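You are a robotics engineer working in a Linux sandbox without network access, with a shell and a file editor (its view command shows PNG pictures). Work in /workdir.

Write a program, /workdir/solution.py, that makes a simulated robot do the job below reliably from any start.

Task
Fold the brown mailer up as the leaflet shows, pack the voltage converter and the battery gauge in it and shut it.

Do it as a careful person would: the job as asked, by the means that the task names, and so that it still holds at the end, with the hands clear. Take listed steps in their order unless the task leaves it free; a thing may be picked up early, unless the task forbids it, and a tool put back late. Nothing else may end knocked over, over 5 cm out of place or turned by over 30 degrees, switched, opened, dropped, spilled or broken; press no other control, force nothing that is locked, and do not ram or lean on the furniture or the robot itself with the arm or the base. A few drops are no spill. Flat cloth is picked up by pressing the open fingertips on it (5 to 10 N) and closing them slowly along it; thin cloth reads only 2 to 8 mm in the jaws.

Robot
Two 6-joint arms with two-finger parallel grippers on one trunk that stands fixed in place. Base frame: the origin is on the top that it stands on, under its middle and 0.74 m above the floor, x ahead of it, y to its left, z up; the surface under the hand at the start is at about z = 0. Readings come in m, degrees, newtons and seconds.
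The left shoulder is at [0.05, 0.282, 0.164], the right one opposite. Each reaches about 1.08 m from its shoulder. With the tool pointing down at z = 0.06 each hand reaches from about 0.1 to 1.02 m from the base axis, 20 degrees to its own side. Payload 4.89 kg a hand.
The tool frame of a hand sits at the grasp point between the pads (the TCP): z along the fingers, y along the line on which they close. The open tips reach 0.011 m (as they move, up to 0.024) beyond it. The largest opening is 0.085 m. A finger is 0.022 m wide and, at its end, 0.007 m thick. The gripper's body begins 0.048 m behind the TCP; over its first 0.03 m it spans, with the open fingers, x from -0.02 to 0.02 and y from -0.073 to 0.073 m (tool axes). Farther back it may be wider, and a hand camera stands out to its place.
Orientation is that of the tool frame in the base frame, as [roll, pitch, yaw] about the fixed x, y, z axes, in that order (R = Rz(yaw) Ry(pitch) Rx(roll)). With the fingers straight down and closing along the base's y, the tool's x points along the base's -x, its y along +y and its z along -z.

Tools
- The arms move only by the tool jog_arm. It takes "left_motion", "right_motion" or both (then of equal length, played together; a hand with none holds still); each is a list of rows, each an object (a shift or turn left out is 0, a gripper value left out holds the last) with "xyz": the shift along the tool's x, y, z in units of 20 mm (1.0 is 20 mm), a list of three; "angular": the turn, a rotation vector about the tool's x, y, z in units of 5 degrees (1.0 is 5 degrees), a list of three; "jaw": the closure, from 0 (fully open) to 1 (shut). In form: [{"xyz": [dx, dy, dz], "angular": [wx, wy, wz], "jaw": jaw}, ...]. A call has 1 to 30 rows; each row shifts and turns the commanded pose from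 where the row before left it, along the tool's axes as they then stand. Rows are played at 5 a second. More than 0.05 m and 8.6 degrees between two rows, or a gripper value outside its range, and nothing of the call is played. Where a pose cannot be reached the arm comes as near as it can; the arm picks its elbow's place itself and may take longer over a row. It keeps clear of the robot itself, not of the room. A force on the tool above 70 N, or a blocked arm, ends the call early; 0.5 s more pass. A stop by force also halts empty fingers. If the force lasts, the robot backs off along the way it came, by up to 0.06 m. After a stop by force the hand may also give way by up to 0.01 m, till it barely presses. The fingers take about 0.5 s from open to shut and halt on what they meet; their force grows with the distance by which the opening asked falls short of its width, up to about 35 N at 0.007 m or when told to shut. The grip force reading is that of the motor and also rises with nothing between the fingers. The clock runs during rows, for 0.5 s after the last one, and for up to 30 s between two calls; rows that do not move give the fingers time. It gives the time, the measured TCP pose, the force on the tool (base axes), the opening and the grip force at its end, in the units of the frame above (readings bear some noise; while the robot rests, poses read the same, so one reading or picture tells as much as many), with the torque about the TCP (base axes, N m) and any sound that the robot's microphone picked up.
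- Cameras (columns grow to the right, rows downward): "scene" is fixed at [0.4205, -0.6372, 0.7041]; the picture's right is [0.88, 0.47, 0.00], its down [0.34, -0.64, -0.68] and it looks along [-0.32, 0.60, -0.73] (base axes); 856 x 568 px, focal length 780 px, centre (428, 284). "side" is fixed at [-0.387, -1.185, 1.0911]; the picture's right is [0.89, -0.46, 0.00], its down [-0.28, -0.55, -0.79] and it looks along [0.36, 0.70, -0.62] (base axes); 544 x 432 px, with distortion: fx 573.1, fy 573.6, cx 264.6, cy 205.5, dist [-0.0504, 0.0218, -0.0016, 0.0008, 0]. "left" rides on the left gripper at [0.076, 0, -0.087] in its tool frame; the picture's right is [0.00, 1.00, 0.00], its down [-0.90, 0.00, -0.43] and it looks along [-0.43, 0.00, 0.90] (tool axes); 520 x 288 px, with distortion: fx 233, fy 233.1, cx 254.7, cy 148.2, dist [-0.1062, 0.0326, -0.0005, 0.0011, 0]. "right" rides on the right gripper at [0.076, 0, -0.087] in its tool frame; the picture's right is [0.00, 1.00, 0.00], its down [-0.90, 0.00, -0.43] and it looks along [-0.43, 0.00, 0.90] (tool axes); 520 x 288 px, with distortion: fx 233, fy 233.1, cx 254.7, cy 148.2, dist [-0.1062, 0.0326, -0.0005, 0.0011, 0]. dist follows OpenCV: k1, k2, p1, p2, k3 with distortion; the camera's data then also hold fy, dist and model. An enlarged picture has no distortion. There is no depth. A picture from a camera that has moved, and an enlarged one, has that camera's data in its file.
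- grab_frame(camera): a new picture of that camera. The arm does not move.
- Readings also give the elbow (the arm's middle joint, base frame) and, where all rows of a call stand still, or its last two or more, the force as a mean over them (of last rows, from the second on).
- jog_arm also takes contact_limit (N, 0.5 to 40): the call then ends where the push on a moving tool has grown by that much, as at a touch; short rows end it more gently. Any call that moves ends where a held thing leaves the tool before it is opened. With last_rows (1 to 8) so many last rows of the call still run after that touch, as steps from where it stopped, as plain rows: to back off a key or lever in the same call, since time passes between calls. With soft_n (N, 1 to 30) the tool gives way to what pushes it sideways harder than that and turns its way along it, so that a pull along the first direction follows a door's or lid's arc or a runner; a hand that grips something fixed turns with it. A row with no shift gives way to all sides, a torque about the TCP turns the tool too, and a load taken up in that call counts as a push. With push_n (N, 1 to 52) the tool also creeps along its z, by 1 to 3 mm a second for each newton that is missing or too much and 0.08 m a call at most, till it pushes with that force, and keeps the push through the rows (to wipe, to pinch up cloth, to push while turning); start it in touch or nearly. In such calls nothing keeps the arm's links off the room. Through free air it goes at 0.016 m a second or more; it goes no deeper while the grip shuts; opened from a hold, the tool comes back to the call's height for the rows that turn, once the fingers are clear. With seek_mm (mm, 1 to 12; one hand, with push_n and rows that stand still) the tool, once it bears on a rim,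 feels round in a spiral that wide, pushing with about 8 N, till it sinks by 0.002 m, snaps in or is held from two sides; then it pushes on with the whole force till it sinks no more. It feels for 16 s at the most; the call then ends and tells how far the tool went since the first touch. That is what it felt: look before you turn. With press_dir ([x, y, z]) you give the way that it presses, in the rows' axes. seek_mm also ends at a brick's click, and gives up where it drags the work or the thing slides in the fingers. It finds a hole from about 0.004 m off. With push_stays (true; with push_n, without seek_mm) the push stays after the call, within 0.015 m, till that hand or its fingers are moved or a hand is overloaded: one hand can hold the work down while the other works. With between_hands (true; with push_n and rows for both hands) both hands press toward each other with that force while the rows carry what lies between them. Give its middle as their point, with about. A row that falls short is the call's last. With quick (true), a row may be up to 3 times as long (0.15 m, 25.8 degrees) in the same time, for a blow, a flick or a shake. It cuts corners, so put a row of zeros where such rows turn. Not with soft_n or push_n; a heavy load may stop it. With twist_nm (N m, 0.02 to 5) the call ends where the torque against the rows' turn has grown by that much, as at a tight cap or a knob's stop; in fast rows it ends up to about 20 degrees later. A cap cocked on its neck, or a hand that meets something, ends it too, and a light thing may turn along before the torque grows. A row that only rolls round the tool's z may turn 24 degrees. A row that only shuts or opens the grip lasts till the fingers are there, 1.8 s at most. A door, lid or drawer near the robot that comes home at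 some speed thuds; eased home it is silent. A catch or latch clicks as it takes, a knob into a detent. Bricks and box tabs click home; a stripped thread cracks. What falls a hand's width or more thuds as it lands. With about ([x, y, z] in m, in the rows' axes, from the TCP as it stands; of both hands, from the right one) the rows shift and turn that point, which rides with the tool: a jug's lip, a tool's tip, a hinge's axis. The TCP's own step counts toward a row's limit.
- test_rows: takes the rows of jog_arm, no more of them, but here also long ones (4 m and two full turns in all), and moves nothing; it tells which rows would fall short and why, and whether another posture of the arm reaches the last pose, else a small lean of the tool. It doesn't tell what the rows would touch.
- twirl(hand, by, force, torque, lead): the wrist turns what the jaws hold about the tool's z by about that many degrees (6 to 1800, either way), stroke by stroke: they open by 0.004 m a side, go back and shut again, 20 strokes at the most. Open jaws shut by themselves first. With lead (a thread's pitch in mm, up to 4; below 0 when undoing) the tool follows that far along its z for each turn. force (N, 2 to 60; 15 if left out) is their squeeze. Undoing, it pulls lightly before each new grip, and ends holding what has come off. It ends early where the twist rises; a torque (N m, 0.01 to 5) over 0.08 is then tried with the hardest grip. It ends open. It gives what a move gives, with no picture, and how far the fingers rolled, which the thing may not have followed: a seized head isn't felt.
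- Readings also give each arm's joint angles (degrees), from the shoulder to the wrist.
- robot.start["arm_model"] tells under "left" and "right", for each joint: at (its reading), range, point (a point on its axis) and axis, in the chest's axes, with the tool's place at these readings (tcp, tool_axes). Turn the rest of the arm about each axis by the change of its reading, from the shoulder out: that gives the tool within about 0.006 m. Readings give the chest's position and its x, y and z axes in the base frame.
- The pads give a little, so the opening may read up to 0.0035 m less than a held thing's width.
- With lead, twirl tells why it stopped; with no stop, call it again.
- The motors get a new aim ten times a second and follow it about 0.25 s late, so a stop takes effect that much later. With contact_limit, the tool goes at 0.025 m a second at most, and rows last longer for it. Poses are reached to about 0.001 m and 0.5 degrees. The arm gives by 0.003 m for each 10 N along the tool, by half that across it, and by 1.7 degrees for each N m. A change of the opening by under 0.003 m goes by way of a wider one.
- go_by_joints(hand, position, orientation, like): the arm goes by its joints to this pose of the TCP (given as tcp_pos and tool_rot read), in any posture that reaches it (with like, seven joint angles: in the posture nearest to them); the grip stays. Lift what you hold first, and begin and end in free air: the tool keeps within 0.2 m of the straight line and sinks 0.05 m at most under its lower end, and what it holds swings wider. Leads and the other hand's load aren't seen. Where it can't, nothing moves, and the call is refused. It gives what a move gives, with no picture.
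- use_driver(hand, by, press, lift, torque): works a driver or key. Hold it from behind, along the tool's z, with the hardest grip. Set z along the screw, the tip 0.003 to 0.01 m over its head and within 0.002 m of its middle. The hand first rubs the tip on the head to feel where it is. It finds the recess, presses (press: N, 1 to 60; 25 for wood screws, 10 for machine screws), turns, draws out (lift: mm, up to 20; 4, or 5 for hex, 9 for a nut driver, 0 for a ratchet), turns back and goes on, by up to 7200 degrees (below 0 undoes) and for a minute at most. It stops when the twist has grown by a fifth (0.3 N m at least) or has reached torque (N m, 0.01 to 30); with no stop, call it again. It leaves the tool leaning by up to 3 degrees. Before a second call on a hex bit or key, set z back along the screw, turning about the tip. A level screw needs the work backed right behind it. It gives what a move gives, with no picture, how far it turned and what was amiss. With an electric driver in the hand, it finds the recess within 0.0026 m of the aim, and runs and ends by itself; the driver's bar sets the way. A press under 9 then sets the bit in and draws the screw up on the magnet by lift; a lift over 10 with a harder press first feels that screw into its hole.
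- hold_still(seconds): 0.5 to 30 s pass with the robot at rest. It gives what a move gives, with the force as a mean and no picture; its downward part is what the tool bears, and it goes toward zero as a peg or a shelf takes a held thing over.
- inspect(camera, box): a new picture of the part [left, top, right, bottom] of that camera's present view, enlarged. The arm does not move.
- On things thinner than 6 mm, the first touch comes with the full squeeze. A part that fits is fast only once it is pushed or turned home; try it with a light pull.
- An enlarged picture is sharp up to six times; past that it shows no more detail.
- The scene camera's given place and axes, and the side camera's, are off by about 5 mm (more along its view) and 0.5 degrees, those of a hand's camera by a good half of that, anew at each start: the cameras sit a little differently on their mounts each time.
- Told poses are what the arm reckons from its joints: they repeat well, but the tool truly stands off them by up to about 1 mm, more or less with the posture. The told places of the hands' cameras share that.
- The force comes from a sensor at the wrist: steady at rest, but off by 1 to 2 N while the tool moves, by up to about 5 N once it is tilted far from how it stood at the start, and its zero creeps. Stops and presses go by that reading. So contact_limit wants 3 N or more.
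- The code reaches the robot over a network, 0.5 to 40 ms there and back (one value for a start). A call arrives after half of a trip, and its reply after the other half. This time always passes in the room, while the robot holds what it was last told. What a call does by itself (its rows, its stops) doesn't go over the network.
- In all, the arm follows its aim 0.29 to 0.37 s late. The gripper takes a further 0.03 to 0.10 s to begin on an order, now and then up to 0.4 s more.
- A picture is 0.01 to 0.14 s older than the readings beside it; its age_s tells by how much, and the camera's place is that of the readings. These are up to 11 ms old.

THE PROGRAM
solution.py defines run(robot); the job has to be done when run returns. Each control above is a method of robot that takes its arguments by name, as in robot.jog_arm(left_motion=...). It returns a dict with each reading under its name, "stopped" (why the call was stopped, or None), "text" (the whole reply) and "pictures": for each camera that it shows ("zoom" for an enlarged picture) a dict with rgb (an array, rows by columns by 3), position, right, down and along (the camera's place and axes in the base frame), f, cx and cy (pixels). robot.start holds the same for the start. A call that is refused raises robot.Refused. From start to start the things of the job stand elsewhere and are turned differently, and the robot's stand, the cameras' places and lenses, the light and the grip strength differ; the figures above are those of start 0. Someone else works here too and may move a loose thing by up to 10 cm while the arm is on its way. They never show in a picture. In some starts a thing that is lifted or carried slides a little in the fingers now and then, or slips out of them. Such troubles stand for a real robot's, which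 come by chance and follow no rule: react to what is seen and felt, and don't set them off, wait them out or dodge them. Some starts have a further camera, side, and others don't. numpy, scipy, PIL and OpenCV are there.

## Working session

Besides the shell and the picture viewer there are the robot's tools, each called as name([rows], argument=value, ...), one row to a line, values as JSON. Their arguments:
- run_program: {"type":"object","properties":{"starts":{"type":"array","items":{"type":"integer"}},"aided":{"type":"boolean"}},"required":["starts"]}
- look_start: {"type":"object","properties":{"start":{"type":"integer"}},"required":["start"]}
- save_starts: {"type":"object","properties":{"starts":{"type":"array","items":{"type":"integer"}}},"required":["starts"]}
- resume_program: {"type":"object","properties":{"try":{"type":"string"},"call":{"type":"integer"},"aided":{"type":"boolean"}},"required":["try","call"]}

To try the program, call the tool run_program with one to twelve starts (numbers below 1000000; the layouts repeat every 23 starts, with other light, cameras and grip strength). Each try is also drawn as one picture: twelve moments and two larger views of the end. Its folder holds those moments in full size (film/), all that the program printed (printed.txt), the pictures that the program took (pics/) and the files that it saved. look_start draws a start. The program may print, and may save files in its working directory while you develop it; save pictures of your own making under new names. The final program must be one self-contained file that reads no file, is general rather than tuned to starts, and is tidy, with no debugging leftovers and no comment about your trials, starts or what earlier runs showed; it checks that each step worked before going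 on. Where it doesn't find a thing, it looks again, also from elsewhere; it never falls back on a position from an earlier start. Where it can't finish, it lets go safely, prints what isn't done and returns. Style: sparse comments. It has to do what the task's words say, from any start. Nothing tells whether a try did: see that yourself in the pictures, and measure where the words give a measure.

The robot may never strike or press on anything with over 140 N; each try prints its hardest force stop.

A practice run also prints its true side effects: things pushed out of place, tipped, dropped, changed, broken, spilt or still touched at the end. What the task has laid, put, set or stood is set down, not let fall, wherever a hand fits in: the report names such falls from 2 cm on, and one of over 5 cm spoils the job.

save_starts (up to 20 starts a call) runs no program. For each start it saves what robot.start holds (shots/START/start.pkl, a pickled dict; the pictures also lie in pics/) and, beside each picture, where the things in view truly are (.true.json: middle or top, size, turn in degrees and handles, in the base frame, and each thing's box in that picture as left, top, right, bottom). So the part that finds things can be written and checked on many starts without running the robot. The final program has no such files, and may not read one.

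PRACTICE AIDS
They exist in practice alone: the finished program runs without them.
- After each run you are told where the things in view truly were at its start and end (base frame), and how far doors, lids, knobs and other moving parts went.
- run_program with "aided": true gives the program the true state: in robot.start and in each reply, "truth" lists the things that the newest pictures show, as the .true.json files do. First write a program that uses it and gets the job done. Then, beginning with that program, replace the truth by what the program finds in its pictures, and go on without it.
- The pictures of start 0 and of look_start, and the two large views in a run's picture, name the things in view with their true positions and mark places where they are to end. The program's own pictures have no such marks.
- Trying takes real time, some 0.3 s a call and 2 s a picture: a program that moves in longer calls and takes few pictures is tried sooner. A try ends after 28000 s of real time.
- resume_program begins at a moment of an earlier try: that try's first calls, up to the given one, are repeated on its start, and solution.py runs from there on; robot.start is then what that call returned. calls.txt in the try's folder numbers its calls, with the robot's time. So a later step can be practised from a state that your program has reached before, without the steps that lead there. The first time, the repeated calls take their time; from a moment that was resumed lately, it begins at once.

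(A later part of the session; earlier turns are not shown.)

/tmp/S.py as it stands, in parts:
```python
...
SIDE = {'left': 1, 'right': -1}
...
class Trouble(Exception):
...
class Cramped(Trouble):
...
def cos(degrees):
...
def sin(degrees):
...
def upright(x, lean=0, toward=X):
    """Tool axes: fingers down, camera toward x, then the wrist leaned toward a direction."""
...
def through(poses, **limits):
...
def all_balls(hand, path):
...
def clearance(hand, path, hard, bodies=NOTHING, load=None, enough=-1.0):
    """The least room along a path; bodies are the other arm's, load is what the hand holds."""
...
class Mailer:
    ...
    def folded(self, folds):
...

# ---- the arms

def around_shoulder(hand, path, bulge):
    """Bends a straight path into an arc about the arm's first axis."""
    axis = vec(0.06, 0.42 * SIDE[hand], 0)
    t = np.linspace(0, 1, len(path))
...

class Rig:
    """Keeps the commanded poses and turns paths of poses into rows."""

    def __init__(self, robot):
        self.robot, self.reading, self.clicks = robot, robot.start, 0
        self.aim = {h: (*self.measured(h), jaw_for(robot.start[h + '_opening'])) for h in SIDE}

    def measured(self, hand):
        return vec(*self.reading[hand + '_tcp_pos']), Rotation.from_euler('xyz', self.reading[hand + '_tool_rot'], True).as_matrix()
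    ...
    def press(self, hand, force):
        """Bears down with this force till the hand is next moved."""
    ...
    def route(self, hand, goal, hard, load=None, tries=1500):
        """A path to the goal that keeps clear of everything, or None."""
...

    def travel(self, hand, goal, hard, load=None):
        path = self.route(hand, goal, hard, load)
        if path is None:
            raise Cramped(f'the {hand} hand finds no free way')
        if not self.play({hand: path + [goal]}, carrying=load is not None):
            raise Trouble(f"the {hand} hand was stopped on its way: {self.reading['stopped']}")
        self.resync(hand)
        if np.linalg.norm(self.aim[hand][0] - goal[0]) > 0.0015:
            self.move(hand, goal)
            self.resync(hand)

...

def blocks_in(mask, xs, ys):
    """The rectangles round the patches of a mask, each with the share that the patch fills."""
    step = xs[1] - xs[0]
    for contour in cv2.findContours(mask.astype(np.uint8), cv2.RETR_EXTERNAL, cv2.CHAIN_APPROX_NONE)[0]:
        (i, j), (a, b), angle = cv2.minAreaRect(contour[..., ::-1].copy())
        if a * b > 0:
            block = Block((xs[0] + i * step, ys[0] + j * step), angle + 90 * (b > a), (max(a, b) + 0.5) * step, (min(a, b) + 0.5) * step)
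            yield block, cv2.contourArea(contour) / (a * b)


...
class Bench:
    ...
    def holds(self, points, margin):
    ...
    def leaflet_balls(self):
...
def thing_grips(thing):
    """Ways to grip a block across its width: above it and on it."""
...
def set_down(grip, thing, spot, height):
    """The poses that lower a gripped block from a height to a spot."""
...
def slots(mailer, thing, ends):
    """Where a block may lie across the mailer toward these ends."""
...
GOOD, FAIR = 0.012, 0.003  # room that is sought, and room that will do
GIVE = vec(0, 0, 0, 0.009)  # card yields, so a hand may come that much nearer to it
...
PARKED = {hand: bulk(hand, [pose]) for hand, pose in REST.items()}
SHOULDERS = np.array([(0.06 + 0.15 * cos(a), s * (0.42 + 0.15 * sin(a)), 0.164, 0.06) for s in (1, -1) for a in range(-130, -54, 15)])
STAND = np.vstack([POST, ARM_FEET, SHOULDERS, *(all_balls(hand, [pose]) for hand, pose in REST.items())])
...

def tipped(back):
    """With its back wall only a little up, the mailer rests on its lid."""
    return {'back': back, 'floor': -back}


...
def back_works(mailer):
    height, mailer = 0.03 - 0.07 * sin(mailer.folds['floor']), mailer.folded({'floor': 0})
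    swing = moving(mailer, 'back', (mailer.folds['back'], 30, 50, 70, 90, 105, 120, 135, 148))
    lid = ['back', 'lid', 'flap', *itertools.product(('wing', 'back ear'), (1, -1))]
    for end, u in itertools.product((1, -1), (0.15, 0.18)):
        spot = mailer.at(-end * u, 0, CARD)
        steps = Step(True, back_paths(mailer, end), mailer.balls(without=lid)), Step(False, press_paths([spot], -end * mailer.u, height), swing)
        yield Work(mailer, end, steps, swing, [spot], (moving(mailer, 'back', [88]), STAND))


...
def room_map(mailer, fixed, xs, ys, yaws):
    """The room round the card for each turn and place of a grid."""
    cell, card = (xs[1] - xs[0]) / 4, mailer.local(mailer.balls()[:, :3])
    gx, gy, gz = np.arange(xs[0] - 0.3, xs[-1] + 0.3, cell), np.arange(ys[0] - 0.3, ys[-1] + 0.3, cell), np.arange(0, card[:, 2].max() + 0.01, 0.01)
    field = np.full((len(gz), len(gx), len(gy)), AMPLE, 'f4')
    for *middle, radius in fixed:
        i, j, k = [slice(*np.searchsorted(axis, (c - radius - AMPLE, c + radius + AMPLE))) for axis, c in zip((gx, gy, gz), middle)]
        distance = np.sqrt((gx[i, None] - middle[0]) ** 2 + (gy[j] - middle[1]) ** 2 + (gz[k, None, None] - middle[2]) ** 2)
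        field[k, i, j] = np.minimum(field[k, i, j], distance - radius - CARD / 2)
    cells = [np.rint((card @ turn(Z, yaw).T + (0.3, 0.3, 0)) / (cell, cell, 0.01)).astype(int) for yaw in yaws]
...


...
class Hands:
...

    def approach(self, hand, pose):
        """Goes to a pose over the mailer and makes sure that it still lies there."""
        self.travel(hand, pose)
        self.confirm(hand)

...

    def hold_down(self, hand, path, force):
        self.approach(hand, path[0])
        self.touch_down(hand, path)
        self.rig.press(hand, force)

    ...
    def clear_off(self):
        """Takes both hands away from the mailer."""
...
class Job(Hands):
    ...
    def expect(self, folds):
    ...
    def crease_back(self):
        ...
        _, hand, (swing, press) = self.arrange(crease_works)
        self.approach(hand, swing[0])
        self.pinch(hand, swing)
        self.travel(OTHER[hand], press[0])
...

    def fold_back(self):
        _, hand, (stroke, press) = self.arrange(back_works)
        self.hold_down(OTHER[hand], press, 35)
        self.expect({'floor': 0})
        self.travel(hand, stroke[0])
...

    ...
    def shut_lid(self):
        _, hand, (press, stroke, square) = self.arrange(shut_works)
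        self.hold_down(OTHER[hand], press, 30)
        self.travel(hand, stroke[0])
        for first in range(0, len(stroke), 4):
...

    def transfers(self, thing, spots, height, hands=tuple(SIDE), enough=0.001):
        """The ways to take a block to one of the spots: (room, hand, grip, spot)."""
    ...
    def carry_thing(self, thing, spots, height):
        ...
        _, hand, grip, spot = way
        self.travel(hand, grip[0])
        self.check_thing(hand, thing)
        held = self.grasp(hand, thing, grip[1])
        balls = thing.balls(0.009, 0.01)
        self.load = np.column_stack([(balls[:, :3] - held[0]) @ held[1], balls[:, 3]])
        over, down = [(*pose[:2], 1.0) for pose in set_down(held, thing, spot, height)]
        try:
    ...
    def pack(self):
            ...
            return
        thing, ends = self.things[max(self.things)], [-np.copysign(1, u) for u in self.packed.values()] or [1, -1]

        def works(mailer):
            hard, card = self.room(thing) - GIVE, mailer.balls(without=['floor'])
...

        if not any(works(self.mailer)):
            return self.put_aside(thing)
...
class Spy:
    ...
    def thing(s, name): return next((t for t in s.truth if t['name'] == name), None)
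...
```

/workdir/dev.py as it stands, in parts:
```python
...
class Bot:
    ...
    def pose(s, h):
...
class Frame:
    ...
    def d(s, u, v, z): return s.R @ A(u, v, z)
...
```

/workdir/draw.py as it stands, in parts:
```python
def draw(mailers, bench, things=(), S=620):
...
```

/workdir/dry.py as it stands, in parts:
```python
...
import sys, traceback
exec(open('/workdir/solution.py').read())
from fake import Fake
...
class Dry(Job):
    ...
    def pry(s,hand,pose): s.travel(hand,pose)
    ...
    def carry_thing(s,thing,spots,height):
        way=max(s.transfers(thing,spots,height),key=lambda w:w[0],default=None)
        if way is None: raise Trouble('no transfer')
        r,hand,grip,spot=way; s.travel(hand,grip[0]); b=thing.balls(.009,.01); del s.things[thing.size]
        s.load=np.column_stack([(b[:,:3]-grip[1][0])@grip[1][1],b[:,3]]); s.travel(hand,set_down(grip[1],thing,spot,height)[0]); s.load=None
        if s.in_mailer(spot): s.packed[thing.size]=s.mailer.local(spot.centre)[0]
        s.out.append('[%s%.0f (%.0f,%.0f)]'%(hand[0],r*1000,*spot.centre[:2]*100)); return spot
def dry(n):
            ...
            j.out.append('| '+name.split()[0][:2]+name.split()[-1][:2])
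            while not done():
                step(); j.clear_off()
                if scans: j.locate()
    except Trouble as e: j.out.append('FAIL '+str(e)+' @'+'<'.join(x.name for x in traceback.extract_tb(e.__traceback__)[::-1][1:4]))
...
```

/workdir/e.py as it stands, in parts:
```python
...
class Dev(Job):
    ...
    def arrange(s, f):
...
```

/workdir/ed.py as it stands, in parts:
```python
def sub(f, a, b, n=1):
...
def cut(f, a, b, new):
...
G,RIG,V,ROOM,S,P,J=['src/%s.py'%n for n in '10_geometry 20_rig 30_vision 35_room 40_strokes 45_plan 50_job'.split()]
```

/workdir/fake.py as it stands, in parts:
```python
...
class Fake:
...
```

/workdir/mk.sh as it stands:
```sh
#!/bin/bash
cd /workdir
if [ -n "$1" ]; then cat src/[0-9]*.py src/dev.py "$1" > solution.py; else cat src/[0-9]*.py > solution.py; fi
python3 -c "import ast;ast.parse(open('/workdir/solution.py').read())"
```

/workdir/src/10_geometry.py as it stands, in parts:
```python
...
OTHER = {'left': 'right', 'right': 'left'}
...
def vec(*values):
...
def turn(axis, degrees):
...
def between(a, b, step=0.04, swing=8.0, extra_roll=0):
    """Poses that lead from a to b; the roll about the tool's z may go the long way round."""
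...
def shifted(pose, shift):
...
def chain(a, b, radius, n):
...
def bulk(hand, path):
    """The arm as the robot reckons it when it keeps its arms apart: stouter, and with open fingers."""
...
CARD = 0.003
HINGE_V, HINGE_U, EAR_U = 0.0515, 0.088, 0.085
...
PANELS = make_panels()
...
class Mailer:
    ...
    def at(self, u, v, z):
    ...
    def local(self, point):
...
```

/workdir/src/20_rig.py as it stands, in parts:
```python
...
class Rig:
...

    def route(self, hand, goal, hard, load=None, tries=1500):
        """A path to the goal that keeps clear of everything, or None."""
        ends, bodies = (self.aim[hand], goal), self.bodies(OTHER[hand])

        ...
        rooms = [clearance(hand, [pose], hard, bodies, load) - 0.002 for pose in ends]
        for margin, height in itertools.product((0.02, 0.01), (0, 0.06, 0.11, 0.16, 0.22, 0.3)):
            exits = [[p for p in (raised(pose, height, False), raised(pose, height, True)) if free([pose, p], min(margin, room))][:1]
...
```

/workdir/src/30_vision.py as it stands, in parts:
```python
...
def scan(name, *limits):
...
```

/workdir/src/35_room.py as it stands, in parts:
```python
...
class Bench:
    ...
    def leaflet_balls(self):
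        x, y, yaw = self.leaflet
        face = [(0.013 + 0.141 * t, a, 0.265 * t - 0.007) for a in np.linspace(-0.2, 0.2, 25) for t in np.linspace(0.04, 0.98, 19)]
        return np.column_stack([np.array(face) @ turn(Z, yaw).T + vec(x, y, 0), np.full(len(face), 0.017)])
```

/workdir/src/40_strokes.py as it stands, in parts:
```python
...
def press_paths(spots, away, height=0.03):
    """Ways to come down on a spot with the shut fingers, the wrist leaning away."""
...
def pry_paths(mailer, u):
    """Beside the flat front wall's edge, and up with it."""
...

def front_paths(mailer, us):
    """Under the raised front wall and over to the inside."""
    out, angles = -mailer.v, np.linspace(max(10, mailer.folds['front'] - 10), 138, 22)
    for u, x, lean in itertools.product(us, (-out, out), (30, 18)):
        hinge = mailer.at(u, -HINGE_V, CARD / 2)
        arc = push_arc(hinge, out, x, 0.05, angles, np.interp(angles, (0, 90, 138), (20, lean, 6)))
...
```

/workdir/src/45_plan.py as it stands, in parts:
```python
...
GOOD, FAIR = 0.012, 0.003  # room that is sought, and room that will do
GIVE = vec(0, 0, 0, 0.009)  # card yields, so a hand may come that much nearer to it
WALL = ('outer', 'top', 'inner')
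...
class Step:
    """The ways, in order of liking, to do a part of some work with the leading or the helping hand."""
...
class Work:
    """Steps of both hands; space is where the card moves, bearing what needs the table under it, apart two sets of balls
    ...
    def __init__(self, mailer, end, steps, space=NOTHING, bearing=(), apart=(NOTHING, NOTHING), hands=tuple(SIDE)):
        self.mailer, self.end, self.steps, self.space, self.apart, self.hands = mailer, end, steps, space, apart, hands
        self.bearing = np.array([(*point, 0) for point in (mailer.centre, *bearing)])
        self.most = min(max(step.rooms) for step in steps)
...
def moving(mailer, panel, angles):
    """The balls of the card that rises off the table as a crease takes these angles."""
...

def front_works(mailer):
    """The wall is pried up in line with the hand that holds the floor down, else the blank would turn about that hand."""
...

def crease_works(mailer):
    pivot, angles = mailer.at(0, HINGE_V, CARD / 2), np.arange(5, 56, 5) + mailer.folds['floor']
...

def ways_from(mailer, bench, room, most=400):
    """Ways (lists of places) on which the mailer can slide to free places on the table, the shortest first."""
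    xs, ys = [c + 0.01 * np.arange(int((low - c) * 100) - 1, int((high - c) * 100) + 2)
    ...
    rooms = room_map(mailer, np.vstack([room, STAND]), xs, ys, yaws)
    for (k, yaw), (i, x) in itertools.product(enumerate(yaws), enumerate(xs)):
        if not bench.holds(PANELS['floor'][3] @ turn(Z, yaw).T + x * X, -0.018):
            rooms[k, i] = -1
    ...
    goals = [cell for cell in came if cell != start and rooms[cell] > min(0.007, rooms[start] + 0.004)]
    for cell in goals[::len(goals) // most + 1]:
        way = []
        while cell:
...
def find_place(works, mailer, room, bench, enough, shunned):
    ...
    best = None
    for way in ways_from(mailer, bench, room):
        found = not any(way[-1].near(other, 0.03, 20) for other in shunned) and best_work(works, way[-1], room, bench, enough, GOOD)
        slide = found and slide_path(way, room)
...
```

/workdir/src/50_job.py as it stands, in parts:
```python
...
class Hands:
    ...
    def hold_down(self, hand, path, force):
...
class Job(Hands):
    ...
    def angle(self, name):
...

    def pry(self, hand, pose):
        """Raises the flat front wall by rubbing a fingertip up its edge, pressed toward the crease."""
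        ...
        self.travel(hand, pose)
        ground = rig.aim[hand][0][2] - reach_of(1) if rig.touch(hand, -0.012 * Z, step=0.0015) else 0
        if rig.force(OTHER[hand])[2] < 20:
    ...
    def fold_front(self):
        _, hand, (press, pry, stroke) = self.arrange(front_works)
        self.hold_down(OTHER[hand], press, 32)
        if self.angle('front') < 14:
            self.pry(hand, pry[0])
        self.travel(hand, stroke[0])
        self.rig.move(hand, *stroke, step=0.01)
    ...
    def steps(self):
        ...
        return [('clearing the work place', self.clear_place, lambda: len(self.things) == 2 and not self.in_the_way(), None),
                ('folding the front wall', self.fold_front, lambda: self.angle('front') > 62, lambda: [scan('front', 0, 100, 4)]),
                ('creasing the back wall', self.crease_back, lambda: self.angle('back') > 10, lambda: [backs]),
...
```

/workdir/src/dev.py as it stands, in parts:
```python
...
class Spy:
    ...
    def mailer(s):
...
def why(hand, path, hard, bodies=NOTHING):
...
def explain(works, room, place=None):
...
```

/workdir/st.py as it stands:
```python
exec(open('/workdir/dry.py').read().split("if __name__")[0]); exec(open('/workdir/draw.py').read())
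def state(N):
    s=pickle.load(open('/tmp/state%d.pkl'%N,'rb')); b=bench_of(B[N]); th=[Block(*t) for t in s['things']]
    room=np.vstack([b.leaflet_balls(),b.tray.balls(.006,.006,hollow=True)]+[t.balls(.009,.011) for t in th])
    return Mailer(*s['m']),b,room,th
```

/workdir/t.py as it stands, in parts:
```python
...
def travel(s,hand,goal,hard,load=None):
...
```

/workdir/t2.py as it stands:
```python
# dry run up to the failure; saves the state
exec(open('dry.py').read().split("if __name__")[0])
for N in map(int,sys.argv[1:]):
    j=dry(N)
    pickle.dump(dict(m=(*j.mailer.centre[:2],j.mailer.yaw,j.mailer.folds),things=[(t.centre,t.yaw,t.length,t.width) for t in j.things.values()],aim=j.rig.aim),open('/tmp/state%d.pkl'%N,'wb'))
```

```bash
cd /workdir; export OMP_NUM_THREADS=1; cat > /tmp/p.py <<'E'
import sys; sys.path.insert(0,'/workdir')
from ed import *
sub(ROOM,"""        face = [(0.013 + 0.141 * t, a, 0.265 * t - 0.007) for a in np.linspace(-0.2, 0.2, 25) for t in np.linspace(0.04, 0.98, 19)]
        return np.column_stack([np.array(face) @ turn(Z, yaw).T + vec(x, y, 0), np.full(len(face), 0.017)])""",
"""        face = [(0.013 + 0.141 * t, a, 0.265 * t - 0.007, 0.017) for a in np.linspace(-0.2, 0.2, 25) for t in np.linspace(0.04, 0.98, 19)]
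        balls = np.array(face + [(0.056, a, 0, 0.06) for a in np.linspace(-0.156, 0.156, 21)])
        return np.column_stack([balls[:, :3] @ turn(Z, yaw).T + vec(x, y, 0), balls[:, 3]])""")
sub(P,"""        self.bearing = np.array([(*point, 0) for point in (mailer.centre, *bearing)])""",
"""        self.bearing = np.array([(*point, 0) for point in (*(mailer.at(*corner * (0.66, 0.42, 0)) for corner in PANELS['floor'][3]), *bearing)])""")
cut(P,"def front_works(mailer):","def crease_works",'''def pry_works(mailer):
    """The wall is pried up in line with the hand that holds the floor down, else the blank would turn about that hand."""
    swing, card = moving(mailer, 'front', (25, 50)), mailer.balls(without=['front'])
    for u in (0.03, -0.03, 0.06, -0.06):
        spots = [mailer.at(u, v, CARD) for v in (0.02, 0)]
        yield Work(mailer, 0, [Step(False, press_paths(spots, mailer.v), card), Step(True, pry_paths(mailer, u), card)], swing, spots)


def front_works(mailer):
    swing, card = moving(mailer, 'front', (30, 60, 90, 135)), mailer.balls(without=['front'])
    for end in (1, -1):
        spots = [mailer.at(-end * u, 0.02, CARD) for u in (0.03, 0.05)]
        steps = Step(False, press_paths(spots, mailer.v), np.vstack([card, swing])), Step(True, front_paths(mailer, end), card)
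        yield Work(mailer, end, steps, swing)


''')
sub(S,"def front_paths(mailer, us):","def front_paths(mailer, end):")
sub(S,"""itertools.product(us, (-out, out), (30, 18)):
        hinge = mailer.at(u, -HINGE_V, CARD / 2)""","""itertools.product((0.035, 0.06), (-out, out), (30, 18)):
        hinge = mailer.at(end * u, -HINGE_V, CARD / 2)""")
sub(P,"""    for (k, yaw), (i, x) in itertools.product(enumerate(yaws), enumerate(xs)):
        if not bench.holds(PANELS['floor'][3] @ turn(Z, yaw).T + x * X, -0.018):""",
"""    balance = mailer.local(mailer.balls()[:, :3].mean(0))
    for (k, yaw), (i, x) in itertools.product(enumerate(yaws), enumerate(xs)):
        if not bench.holds(turn(Z, yaw) @ balance + x * X, 0.028):""")
sub(P,"def ways_from(mailer, bench, room, most=400):","def ways_from(mailer, bench, room):")
sub(P,"on the table, the shortest first.","on the table; in rounds, each with the shortest first.")
sub(P,"""    for cell in goals[::len(goals) // most + 1]:
""","""    rounds = len(goals) // ROUND + 1
    for cell in itertools.chain(*(goals[first::rounds] for first in range(min(rounds, 8)))):
""")
sub(P,"""    for way in ways_from(mailer, bench, room):
""","""    for count, way in enumerate(ways_from(mailer, bench, room)):
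        if best and count >= ROUND and enough > 0.007:
            break
""")
sub(P,"GIVE = vec","ROUND = 400  # places that are tried in one round of the search\nGIVE = vec")
cut(J,"    def pry(self, hand, pose):","        ground =",'''    def pry_front(self):
        """Raises the flat front wall by rubbing a fingertip up its edge, pressed toward the crease."""
        _, hand, (press, (pose, *_)) = self.arrange(pry_works)
        rig, out, R = self.rig, -self.mailer.v, pose[1]
        hinge = self.mailer.at(self.mailer.local(pose[0])[0], -HINGE_V, CARD / 2)
        self.hold_down(OTHER[hand], press, 32)
        self.travel(hand, pose)
''')
sub(J,"""(press, pry, stroke) = self.arrange(front_works)
        self.hold_down(OTHER[hand], press, 32)
        if self.angle('front') < 14:
            self.pry(hand, pry[0])
""","""(press, stroke) = self.arrange(front_works)
        self.hold_down(OTHER[hand], press, 32)
""")
sub(J,"""                ('folding the front wall', self""","""                ('prying up the front wall', self.pry_front, lambda: self.angle('front') > 12, lambda: [scan('front', 0, 40, 3)]),
                ('folding the front wall', self""")
sub(RIG,"def route(self, hand, goal, hard, load=None, tries=1500):","def route(self, hand, goal, hard, load=None, tries=1500, start=None):")
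sub(RIG,"ends, bodies = (self.aim[hand], goal)","ends, bodies = (start or self.aim[hand], goal)")
sub(RIG,"itertools.product((0.02, 0.01), (0, 0.06","itertools.product((0.02, 0.01, 0.004), (0, 0.06")
E
python /tmp/p.py; cat ed.py; grep -n "front_works\|pry" dry.py e.py; (python t.py 11 > a2.txt &); python t.py 15 | cut -c1-400; sleep 20; cut -c1-400 a2.txt
```

```text
def sub(f, a, b, n=1):
    s=open(f).read(); assert a in s, (f, a); open(f,'w').write(s.replace(a,b) if n==0 else s.replace(a,b,n))
def cut(f, a, b, new):
    s=open(f).read(); i=s.index(a); k=s.index(b,i) if b else len(s); open(f,'w').write(s[:i]+new+s[k:])
G,RIG,V,ROOM,S,P,J=['src/%s.py'%n for n in '10_geometry 20_rig 30_vision 35_room 40_strokes 45_plan 50_job'.split()]
dry.py:18:    def pry(s,hand,pose): s.travel(hand,pose)
  from [ 0.46 -0.47  0.38] [-180.   -0.  180.] table 29 to [0.016  0.2001 0.0903] [180.  22. 179.] hand-other 24 load False
   ['table 29', 'table 29', 'table 29', 'table 29', 'table 29', 'table 29', 'hand-room 15', 'hand-room -8', 'hand-other -15', 'hand-other -39']
   ['table 29', 'table 29', 'table 29', 'table 29', 'table 29', 'reach 10', 'hand-room -14', 'hand-other -23', 'hand-other -53']
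15 (18,-7,110) | clpl [l15 (28,30)] | fowa L020 | crwa ->l(29,-7,100) L+18 | fowa ->l(23,-5,195) L-20 | roen ->l(25,-0,235) L-14 ->r(25,1,305) R+18 | papa R07 FAIL the right hand finds no free way @travel<travel<carry_thing cpu 38 t 584
```

```bash
cd /workdir; export OMP_NUM_THREADS=1; cat > /tmp/p.py <<'E'
import sys; sys.path.insert(0,'/workdir')
from ed import *
cut(J,"    def transfers(self","        self.travel(hand, grip[0])\n        self.check_thing",'''    def grips_on(self, thing, hard, enough):
        """(room, hand, grip) of each grip on a block that a hand can get to."""
        obstacles = self.obstacles()
        for hand, grip in itertools.product(SIDE, thing_grips(thing)):
            room = clearance(hand, grip, hard, PARKED[OTHER[hand]], enough=enough)
            if room >= enough and self.rig.route(hand, grip[0], obstacles, tries=0):
                yield room, hand, grip

    def transfer(self, thing, spots, height, enough=0.001):
        """The roomiest way to take a block to one of the spots: (hand, grip, spot)."""
        others = np.vstack([self.room(thing), self.mailer.balls()])
        hard, ways = others[others[:, 2] > 0.004] - GIVE, []
        for (room, hand, grip), spot in itertools.product(self.grips_on(thing, hard, enough), spots):
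            path = set_down(grip[1], thing, spot, height)
            ways.append((min(room, 0.015, clearance(hand, path, hard, PARKED[OTHER[hand]], enough=enough)), hand, grip, spot, path))
        for room, hand, grip, spot, path in sorted(ways, key=lambda way: -way[0])[:40]:
            if room >= enough and self.rig.route(hand, path[0], others, thing.load(grip[1]), tries=0, start=grip[0]):
                return hand, grip, spot
        raise Cramped('no hand can take the thing there')

    def carry_thing(self, thing, spots, height):
        """Takes a block to the best of the spots and returns that spot."""
        rig = self.rig
        hand, grip, spot = self.transfer(thing, spots, height)
''')
sub(J,"""        balls = thing.balls(0.009, 0.01)
        self.load = np.column_stack([(balls[:, :3] - held[0]) @ held[1], balls[:, 3]])
""","""        self.load = thing.load(held)
""")
sub(ROOM,"""

def blocks_in(""","""
    def load(self, pose):
        \"\"\"The block's balls in the frame of the hand that grips it.\"\"\"
        balls = self.balls(0.009, 0.01)
        return np.column_stack([(balls[:, :3] - pose[0]) @ pose[1], balls[:, 3]])


def blocks_in(""")
cut(J,"        def works(mailer):","        if not any(works",'''        grips = list(self.grips_on(thing, self.room(thing) - GIVE, GOOD))

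        def works(mailer):
            card = mailer.balls(without=['floor'])
            for _, hand, grip in grips:
                step = Step(True, [set_down(grip[1], thing, slot, 0.08) for slot in slots(mailer, thing, ends)], card)
                if max(step.rooms) >= FAIR:
                    yield Work(mailer, 0, [step], apart=(card, all_balls(hand, grip)), hands=[hand])

''')
sub(J,"""or [1, -1]

        grips""","""or [1, -1]
        grips""")
sub('dry.py',"    def pry(s,hand,pose): s.travel(hand,pose)\n","""    def pry_front(s):
        _,hand,(press,pry)=s.arrange(pry_works); s.hold_down(OTHER[hand],press,32); s.travel(hand,pry[0]); s.expect({'front':17})
""")
sub('dry.py',"""        way=max(s.transfers(thing,spots,height),key=lambda w:w[0],default=None)
        if way is None: raise Trouble('no transfer')
        r,hand,grip,spot=way; s""","""        hand,grip,spot=s.transfer(thing,spots,height); s""")
sub('dry.py',"'[%s%.0f (%.0f,%.0f)]'%(hand[0],r*1000,","'[%s (%.0f,%.0f)]'%(hand[0],")
sub('dry.py',"""            while not done():
                step(); j.clear_off()
""","""            j.shunned=[]
            while not done():
                try: step()
                except Cramped as e:
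                    j.out.append('CRAMPED(%s)'%str(e)[4:20]); j.shunned.append(j.mailer)
                    if len(j.shunned)>2: raise
                j.clear_off()
""")
E
python /tmp/p.py; ./mk.sh e0.py; cp solution.py /tmp/S.py; (python t2.py 0 16 13 4 11 > a.txt &); python t2.py 18 6 19 7 15 > b.txt; sleep 30; cat a.txt b.txt
```

```text
0 (15,13,-64) | clpl [l (30,-34)] | prwa L09 | fowa L-10 CRAMPED(left hand finds ) FAIL the hands find no room to work @arrange<fold_front<dry cpu 26 t 112
16 (14,8,-101) | clpl CRAMPED(and can take the) CRAMPED(and can take the) CRAMPED(and can take the) FAIL no hand can take the thing there @carry_thing<put_aside<clear_place cpu 113 t 0
13 (15,-16,55) | clpl [l (24,28)] | prwa R019 | fowa L+13 | crwa ->r(19,-17,25) L+13 | fowa ->r(20,-18,-60) ->r(20,-11,-75) R+16 | roen ->r(20,-11,-105) ->r(21,-9,-125) L-3 ->r(23,1,-45) R+13 | papa [l (24,36)] L06 [l (25,-1)] L06 [l (21,3)] | bewi R+19 ->l(23,-6,-45) L-20 | befl ->r(22,-8,0) L+14 | shli L+8 cpu 109 t 1062
4 (16,-12,92) | clpl | prwa L019 | fowa R-20 | crwa ->l(21,-20,7) L+20 | fowa ->r(23,-13,2) L+12 FAIL the right hand finds no free way @travel<park<clear_off cpu 23 t 308
11 (11,-15,98) | clpl [l (24,28)] | prwa L016 | fowa L+14 | crwa ->l(23,5,163) L+20 | fowa ->l(23,-9,208) L-19 | roen L-9 ->l(25,3,293) R+18 | papa CRAMPED(and can take the) CRAMPED(and can take the) CRAMPED(and can take the) FAIL no hand can take the thing there @carry_thing<put_aside<pack cpu 28 t 622
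18 (14,11,-101) | clpl | prwa ->l(14,17,-101) L013 CRAMPED(left hand finds ) FAIL the hands find no room to work @arrange<pry_front<dry cpu 11 t 68
6 (16,14,-99) | clpl [l (28,-34)] | prwa L09 | fowa L+9 | crwa ->l(13,10,-89) L-9 | fowa ->r(18,8,-49) R+7 | roen ->l(26,18,76) R-14 ->l(39,19,226) R+7 | papa R06 [l (38,17)] L06 [r (41,21)] | bewi R+19 ->l(34,15,231) L-20 | befl ->l(30,8,276) R+14 | shli R+7 cpu 136 t 983
19 (16,-11,118) | clpl [l (24,28)] | prwa L019 | fowa R-16 | crwa ->l(23,-7,223) L-20 | fowa L-10 | roen ->l(21,-11,208) L-10 FAIL the right hand finds no free way @travel<park<clear_off cpu 41 t 422
7 (20,-10,106) | clpl | prwa L019 | fowa L-20 | crwa ->r(19,-7,221) L-20 | fowa ->l(21,-8,211) L-17 | roen L-9 ->r(23,1,316) R+12 | papa L06 CRAMPED(and can take the) ->l(22,-2,326) L06 CRAMPED(and can take the) ->l(19,-4,316) L06 CRAMPED(and can take the) FAIL no hand can take the thing there @carry_thing<pack<dry cpu 69 t 661
15 (18,-7,110) | clpl [l (28,30)] | prwa L019 | fowa L-20 | crwa ->l(26,-5,145) L-20 | fowa ->l(26,-6,200) L-15 | roen ->l(29,-5,250) L-16 ->r(28,-2,305) R+15 | papa L04 [l (29,-4)] L06 [l (26,0)] | bewi R+19 L-20 | befl ->r(29,4,290) R+14 | shli R+7 cpu 87 t 911
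```

```bash
cd /workdir; export OMP_NUM_THREADS=1; (python t.py 0 4 | cut -c1-330 > a2.txt &); python t.py 18 19 | cut -c1-330; sleep 5; cat a2.txt
```

```text
  from [0.46 0.47 0.38] [-180.    0.  180.] table 29 to [0.0031 0.1319 0.0313] [180.   0. 169.] hand-room 11 load False
   ['table 29', 'table 29', 'table 29', 'table 29', 'hand-other 4', 'hand-other -52', 'hand-other -45', 'hand-other 3']
   ['table 29', 'table 29', 'table 29', 'table 29', 'reach 2', 'hand-other -42', 'hand-other -51', 'hand-other -22', 'hand-room 19']
18 (14,11,-101) | clpl | prwa ->l(14,17,-101) L013 CRAMPED(left hand finds ) FAIL the hands find no room to work @arrange<pry_front<dry cpu 11 t 68
  from [ 0.1404 -0.0835  0.1037] [-179.    8. -152.] hand-room 25 to [ 0.46 -0.47  0.38] [180.   0. 180.] upper-room 5 load False
   ['hand-room 25', 'hand-room 13', 'hand-room -12', 'hand-room 13', 'hand-room 17', 'table 29', 'table 29', 'upper-room 12', 'upper-room 0', 'upper-room -2', 'upper-room 5']
   ['hand-room 25', 'hand-room 1', 'hand-room 2', 'hand-room 24', 'reach -22', 'upper-room 25', 'upper-room 5', 'upper-room -3', 'upper-room 5']
19 (16,-11,118) | clpl [l (24,28)] | prwa L019 | fowa R-16 | crwa ->l(23,-7,223) L-20 | fowa L-10 | roen ->l(21,-11,208) L-10 FAIL the right hand finds no free way @travel<travel<park cpu 40 t 422
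  from [0.46 0.47 0.38] [180.   0. 180.] table 29 to [-0.0041  0.1246  0.0273] [180. -21.  26.] hand-room 14 load False
   ['table 29', 'table 29', 'table 29', 'table 29', 'hand-other -46', 'hand-other -66', 'hand-other -10', 'hand-post 8']
   ['table 29', 'table 29', 'table 29', 'table 29', 'table 29', 'hand-other -40', 'hand-other -60', 'hand-other -43', 'hand-other -1', 'hand-post 7', 'hand-room 14']
0 (15,13,-64) | clpl [l (30,-34)] | prwa L09 | fowa L-10 CRAMPED(left hand finds ) FAIL the hands find no room to work @arrange<fold_front<dry cpu 24 t 112
  from [ 0.024  -0.1352  0.0776] [ 180.   27. -178.] table 29 to [ 0.46 -0.47  0.38] [180.   0. 180.] table 29 load False
   ['table 29', 'hand-room 16', 'hand-room -8', 'hand-room -10', 'hand-room -0', 'behind 22', 'table 29', 'table 29', 'table 29', 'table 29', 'table 29']
   ['table 29', 'hand-room 19', 'hand-room 12', 'hand-room 6', 'behind 22', 'reach 8', 'table 29', 'table 29', 'table 29']
4 (16,-12,92) | clpl | prwa L019 | fowa R-20 | crwa ->l(21,-20,7) L+20 | fowa ->r(23,-13,2) L+12 FAIL the right hand finds no free way @travel<travel<park cpu 22 t 308
```

```bash
cd /workdir; export OMP_NUM_THREADS=1; cat > /tmp/m.py <<'E'
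exec(open('/workdir/st.py').read())
hand,aim,goal,hard,load=pickle.load(open('/tmp/route4.pkl','rb')); b=bulk(OTHER[hand],[aim[OTHER[hand]]]); a=aim[hand]
print(aim[OTHER[hand]][0])
for h in (.06,.11,.16,.22,.3):
    p=shifted(a,max(0,h-a[0][2])*Z); q=shifted(a,max(0,h-a[0][2])*a[1][:,2]/min(-.7,a[1][2,2])); print(h,why(hand,[p],hard,b),'|',why(hand,[q],hard,b))
    for bulge in (0,-.05,.08):
        P=around_shoulder(hand,[p]+between(p,goal,.03,7,0),bulge); print('  ',[why(hand,[x],hard,b) for x in P[::2][:6]])
E
python /tmp/m.py
```

```text
[0.46 0.47 0.38]
0.06 table 29 | table 29
   ['table 29', 'hand-room 16', 'hand-room -8', 'hand-room -10', 'hand-room -0', 'behind 22']
   ['table 29', 'beside 25', 'beside -13', 'beside -17', 'behind -27', 'behind -34']
   ['table 29', 'hand-room 14', 'hand-room -3', 'hand-room -7', 'hand-room 7', 'table 29']
0.11 table 29 | table 29
   ['table 29', 'hand-room 14', 'hand-room -3', 'hand-room -10', 'hand-room 7', 'behind 18']
   ['table 29', 'beside -4', 'beside -31', 'beside -25', 'behind -31', 'behind -36']
   ['table 29', 'hand-room 13', 'hand-room 0', 'hand-room -7', 'hand-room 6', 'table 29']
0.16 beside -4 | beside 1
   ['beside -4', 'beside -15', 'beside -15', 'hand-room 1', 'behind 11', 'behind 17']
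   ['beside -4', 'beside -35', 'beside -48', 'beside -29', 'behind -38', 'behind -34']
   ['beside -4', 'beside 15', 'hand-room -4', 'hand-room -4', 'hand-room 25', 'table 29']
0.22 beside -33 | beside -19
   ['beside -33', 'beside -36', 'beside -28', 'beside -2', 'behind 7', 'behind 15']
   ['beside -33', 'beside -54', 'beside -58', 'beside -32', 'behind -39', 'behind -34']
   ['beside -33', 'beside -8', 'beside 21', 'table 29', 'table 29', 'table 29']
0.3 beside -48 | beside -18
   ['beside -48', 'beside -46', 'beside -31', 'beside 1', 'behind 6', 'behind 21']
   ['beside -48', 'beside -62', 'beside -58', 'beside -24', 'behind -37', 'behind -24']
   ['beside -48', 'beside -19', 'beside 14', 'table 29', 'table 29', 'table 29']
```

```bash
cd /workdir; export OMP_NUM_THREADS=1; cat > /tmp/p.py <<'E'
import sys; sys.path.insert(0,'/workdir')
from ed import *
cut(J,"    def grips_on(self","    def carry_thing",'''    def grips_on(self, thing, hard, enough):
        for hand, grip in itertools.product(SIDE, thing_grips(thing)):
            room = clearance(hand, grip, hard, PARKED[OTHER[hand]], enough=enough)
            if room >= enough:
                yield room, hand, grip

    def transfer(self, thing, spots, height, enough=0.001):
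        """The roomiest way to take a block to one of the spots: (hand, grip, spot)."""
        others = np.vstack([self.room(thing), self.mailer.balls()])
        hard, ways = others[others[:, 2] > 0.004] - GIVE, []
        for room, hand, grip in self.grips_on(thing, hard, enough):
            rooms = [min(room, 0.015, clearance(hand, set_down(grip[1], thing, spot, height), hard, PARKED[OTHER[hand]], enough=enough)) for spot in spots]
            ways += [(rooms[k], hand, grip, spots[k]) for k in np.argsort(np.negative(rooms), kind='stable')[:2] if rooms[k] >= enough]
        ways.sort(key=lambda way: -way[0])
        for tries, (_, hand, grip, spot) in [(0, way) for way in ways] + [(TRIES, way) for way in ways[:12]]:
            if (self.rig.route(hand, grip[0], self.obstacles(), tries=tries)
                    and self.rig.route(hand, set_down(grip[1], thing, spot, height)[0], others, thing.load(grip[1]), tries, grip[0])):
                return hand, grip, spot
        raise Cramped('no hand can take the thing there')

''')
sub(J,"""        grips = list(self.grips_on(thing, self.room(thing) - GIVE, GOOD))
""","""        grips = [(hand, grip) for _, hand, grip in self.grips_on(thing, self.room(thing) - GIVE, GOOD) if self.rig.route(hand, grip[0], self.obstacles(), tries=0)]
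""")
sub(J,"for _, hand, grip in grips:","for hand, grip in grips:")
cut(RIG,"    def route(self","    def travel",'''    def route(self, hand, goal, hard, load=None, tries=TRIES, start=None, bodies=None):
        """A path to the goal that keeps clear of everything, or None; narrow ones are taken in short steps."""
        ends, bodies = (start or self.aim[hand], goal), self.bodies(OTHER[hand]) if bodies is None else bodies

        def free(path, need):
            return clearance(hand, path[:1] + through(path, step=0.012, swing=4), hard, bodies, load, need) >= need

        def raised(pose, height, along_tool):
            return shifted(pose, max(0, height - pose[0][2]) * (pose[1][:, 2] / min(-0.7, pose[1][2, 2]) if along_tool else Z))

        rooms = [clearance(hand, [pose], hard, bodies, load) - 0.002 for pose in ends]
        for margin, height in itertools.product((0.02, 0.01, NARROW), (0, 0.06, 0.11, 0.16, 0.22, 0.3)):
            exits = [[p for p in (raised(pose, height, False), raised(pose, height, True)) if free([pose, p], min(margin, room))][:1]
                     for pose, room in zip(ends, rooms)]
            for a, b, bulge, extra in itertools.product(*exits, (None, 0, -0.05, 0.08), (0, 360)):
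                middle = [a] + between(a, b, 0.03, 7, extra)
                middle = middle if bulge is None else around_shoulder(hand, middle, bulge)
                if free(middle, margin):
                    return through([ends[0]] + middle + [goal], step=0.04 if margin > NARROW else 0.012)
        path = random_route(ends, rooms, free, tries)
        return path and through(path, step=0.012, swing=4)

''')
sub(RIG,"class Rig:",'''def random_route(ends, rooms, free, tries):
    """Two trees of poses grow from the ends toward random poses, and toward each other, till they meet."""
    def mark(pose):
        return np.append(pose[0], 0.06 * pose[1])

    def grow(side, target):
        branch = trees[side][np.linalg.norm(marks[side] - mark(target), axis=1).argmin()]
        steps = between(branch[-1], target, 0.04, 18)
        pose = (*steps[0][:2], branch[-1][2] if len(steps) > 1 else target[2])
        if not free([branch[-1], pose], NARROW if len(branch) > 1 else min(NARROW, rooms[side])):
            return None
        trees[side].append(branch + [pose])
        marks[side].append(mark(pose))
        return len(steps) - 1

    trees, marks, chance = [[[pose]] for pose in ends], [[mark(pose)] for pose in ends], np.random.default_rng(0)
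    for side in np.arange(tries) % 2:
        p, R, jaw = ends[side]
        axes = upright(turn(Z, chance.normal(0, 90)) @ R[:, 0], chance.uniform(0, 40), turn(Z, chance.uniform(0, 360)) @ X)
        left = grow(side, (p + chance.uniform((-0.25, -0.25, 0), 0.25), axes, jaw)) is not None
        while left:
            left = grow(1 - side, trees[side][-1][-1])
            if left == 0:
                way, path = trees[0][-1] + trees[1][-1][::-1], [0]
                while path[-1] < len(way) - 1:
                    path.append(next((k for k in range(len(way) - 1, path[-1] + 1, -1) if free([way[path[-1]], way[k]], NARROW)), path[-1] + 1))
                return [way[k] for k in path]
    return None


class Rig:''')
sub(RIG,"# ---- the arms\n","# ---- the arms\n\nNARROW, TRIES = 0.005, 2500  # the least room on a route, and how many random poses are tried to find one\n\n")
sub(P,"(0.06 + 0.15 * cos(a), s * (0.42 + 0.15 * sin(a)), 0.164, 0.06) for s in (1, -1) for a in range(-130, -54, 15)","(0.06 + 0.158 * cos(a), s * (0.42 + 0.158 * sin(a)), 0.164, 0.06) for s in (1, -1) for a in range(-134, -60, 10)")
sub(P,"    cell, card = (xs[1] - xs[0]) / 4, mailer.local(mailer.balls()[:, :3])\n","    cell, card = (xs[1] - xs[0]) / 4, mailer.local((swaying(mailer) if mailer.folds['back'] > 60 else mailer.balls())[:, :3])\n")
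sub(P,"(moving(mailer, 'back', [88]), STAND))","(swaying(mailer), STAND))")
sub(P,"def tipped(back):",'''def swaying(mailer):
    """The card with its back wall at either end of the range in which it stands."""
    return np.vstack([mailer.folded({'back': angle}).balls() for angle in (86, 93)])


def tipped(back):''')
sub(J,'''    def approach(self, hand, pose):
        """Goes to a pose over the mailer and makes sure that it still lies there."""
''','''    def approach(self, hand, pose, follower=None):
        """Goes to a pose over the mailer and makes sure that it still lies there.

        The other hand goes ahead to its own pose if it could not get past afterwards."""
        if follower and not self.rig.route(OTHER[hand], follower, self.obstacles(), tries=0, bodies=bulk(hand, [pose])):
            self.travel(OTHER[hand], follower)
''')
sub(J,"""    def hold_down(self, hand, path, force):
        self.approach(hand, path[0])""","""    def hold_down(self, hand, path, force, follower):
        self.approach(hand, path[0], follower)""")
sub(J,"""press, 32)
        self.travel(hand, pose)""","""press, 32, pose)
        self.travel(hand, pose)""")
sub(J,"press, 32)\n","press, 32, stroke[0])\n")
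sub(J,"press, 35)\n","press, 35, stroke[0])\n")
sub(J,"press, 30)\n","press, 30, stroke[0])\n")
sub(J,"        self.approach(hand, swing[0])","        self.approach(hand, swing[0], press[0])")
sub('dry.py',"s.hold_down(OTHER[hand],press,32)","s.hold_down(OTHER[hand],press,32,pry[0])")
E
python /tmp/p.py; ./mk.sh e0.py; cp solution.py /tmp/S.py; cat > /tmp/m.py <<'E'
exec(open('/workdir/st.py').read())
for n in (4,0,18,19):
    hand,aim,goal,hard,load=pickle.load(open('/tmp/route%d.pkl'%n,'rb')); r=Rig(Fake(1)); r.aim=aim; t=time.time()
    p=r.route(hand,goal,hard,load); print(n,p and len(p),time.time()-t, p and why(hand,p,hard,r.bodies(OTHER[hand])))
E
python /tmp/m.py
```

```text
4 82 1.1905949115753174 beside 5
0 71 5.312185764312744 beside 6
18 68 3.6712658405303955 hand-room 11
19 None 5.4069976806640625 None
```

```bash
cd /workdir; export OMP_NUM_THREADS=1; (python t2.py 0 16 4 11 > a.txt &); python t2.py 18 19 7 > b.txt; sleep 100; cat a.txt b.txt
```

```text
18 (14,11,-101) | clpl | prwa ->l(14,17,-101) L013 | fowa FAIL the hands find no room to work @arrange<fold_front<dry cpu 4 t 81
19 (16,-11,118) | clpl [l (24,28)] | prwa L019 | fowa R-16 | crwa ->l(23,-7,223) L-20 | fowa L-10 | roen ->l(23,-11,198) L-13 ->l(26,-19,98) L+18 | papa [l (20,24)] L07 [l (26,-21)] L06 [l (25,-16)] | bewi L+19 ->l(22,-13,133) R-20 | befl ->l(21,-12,143) R-14 | shli ->l(25,-11,98) L+8 cpu 84 t 1023
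7 (20,-10,106) | clpl | prwa L019 | fowa L-20 | crwa ->r(19,-7,221) L-20 | fowa ->l(21,-8,211) L-17 | roen L-9 ->r(20,5,311) R+12 | papa L06 [l (19,7)] CRAMPED(and can take the) CRAMPED(and can take the) CRAMPED(and can take the) FAIL no hand can take the thing there @carry_thing<put_aside<pack cpu 38 t 630
```

```bash
cd /workdir; export OMP_NUM_THREADS=1; cat > /tmp/m.py <<'E'
exec(open('/workdir/st.py').read())
m,b,room,th=state(18)
W=list(front_works(m))
ways=list(ways_from(m,b,room)); print(len(ways), [w[-1].centre[:2].round(2).tolist() for w in ways])
explain(W,room)
ims=[draw([m],b,th,S=620)]
m,b,room,th=state(7); ims.append(draw([m],b,th,S=620))
t=th[0]; print(t.centre,t.yaw); room=np.vstack([b.leaflet_balls(),b.tray.balls(.006,.006,hollow=True),m.balls()]); hard=room[room[:,2]>.004]-GIVE
for h in SIDE:
    R=sorted([(clearance(h,g,hard,PARKED[OTHER[h]]),why(h,g,hard,PARKED[OTHER[h]])) for g in thing_grips(t)])[::-1]; print(h,R[:4])
cv2.imwrite('/workdir/v.png',np.hstack(ims))
E
python /tmp/m.py; cat a.txt
```

```text
0 []
  end 1 space 13 r#40 card 30 table 29 ; l#4 card 25 reach 21
  end 1 space 13 l#42 card 30 table 29 ; r#0 card 30 lower-post -21
  end -1 space 13 r#40 card 30 table 29 ; l#0 card 30 beside -75
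  end -1 space 13 l#40 card 30 table 29 ; r#0 card 30 table 29
[0.11  0.249 0.   ] 31.0
left [(np.float64(-0.002794173313390741), 'reach -3'), (np.float64(-0.002794173313390741), 'reach -3'), (np.float64(-0.002794173313390741), 'reach -3'), (np.float64(-0.002794173313390741), 'reach -3')]
right [(np.float64(-0.029106044534111385), 'hand-other -27'), (np.float64(-0.029106044534111385), 'hand-other -27'), (np.float64(-0.04624537498213204), 'hand-other -44'), (np.float64(-0.04624537498213204), 'hand-other -44')]
```

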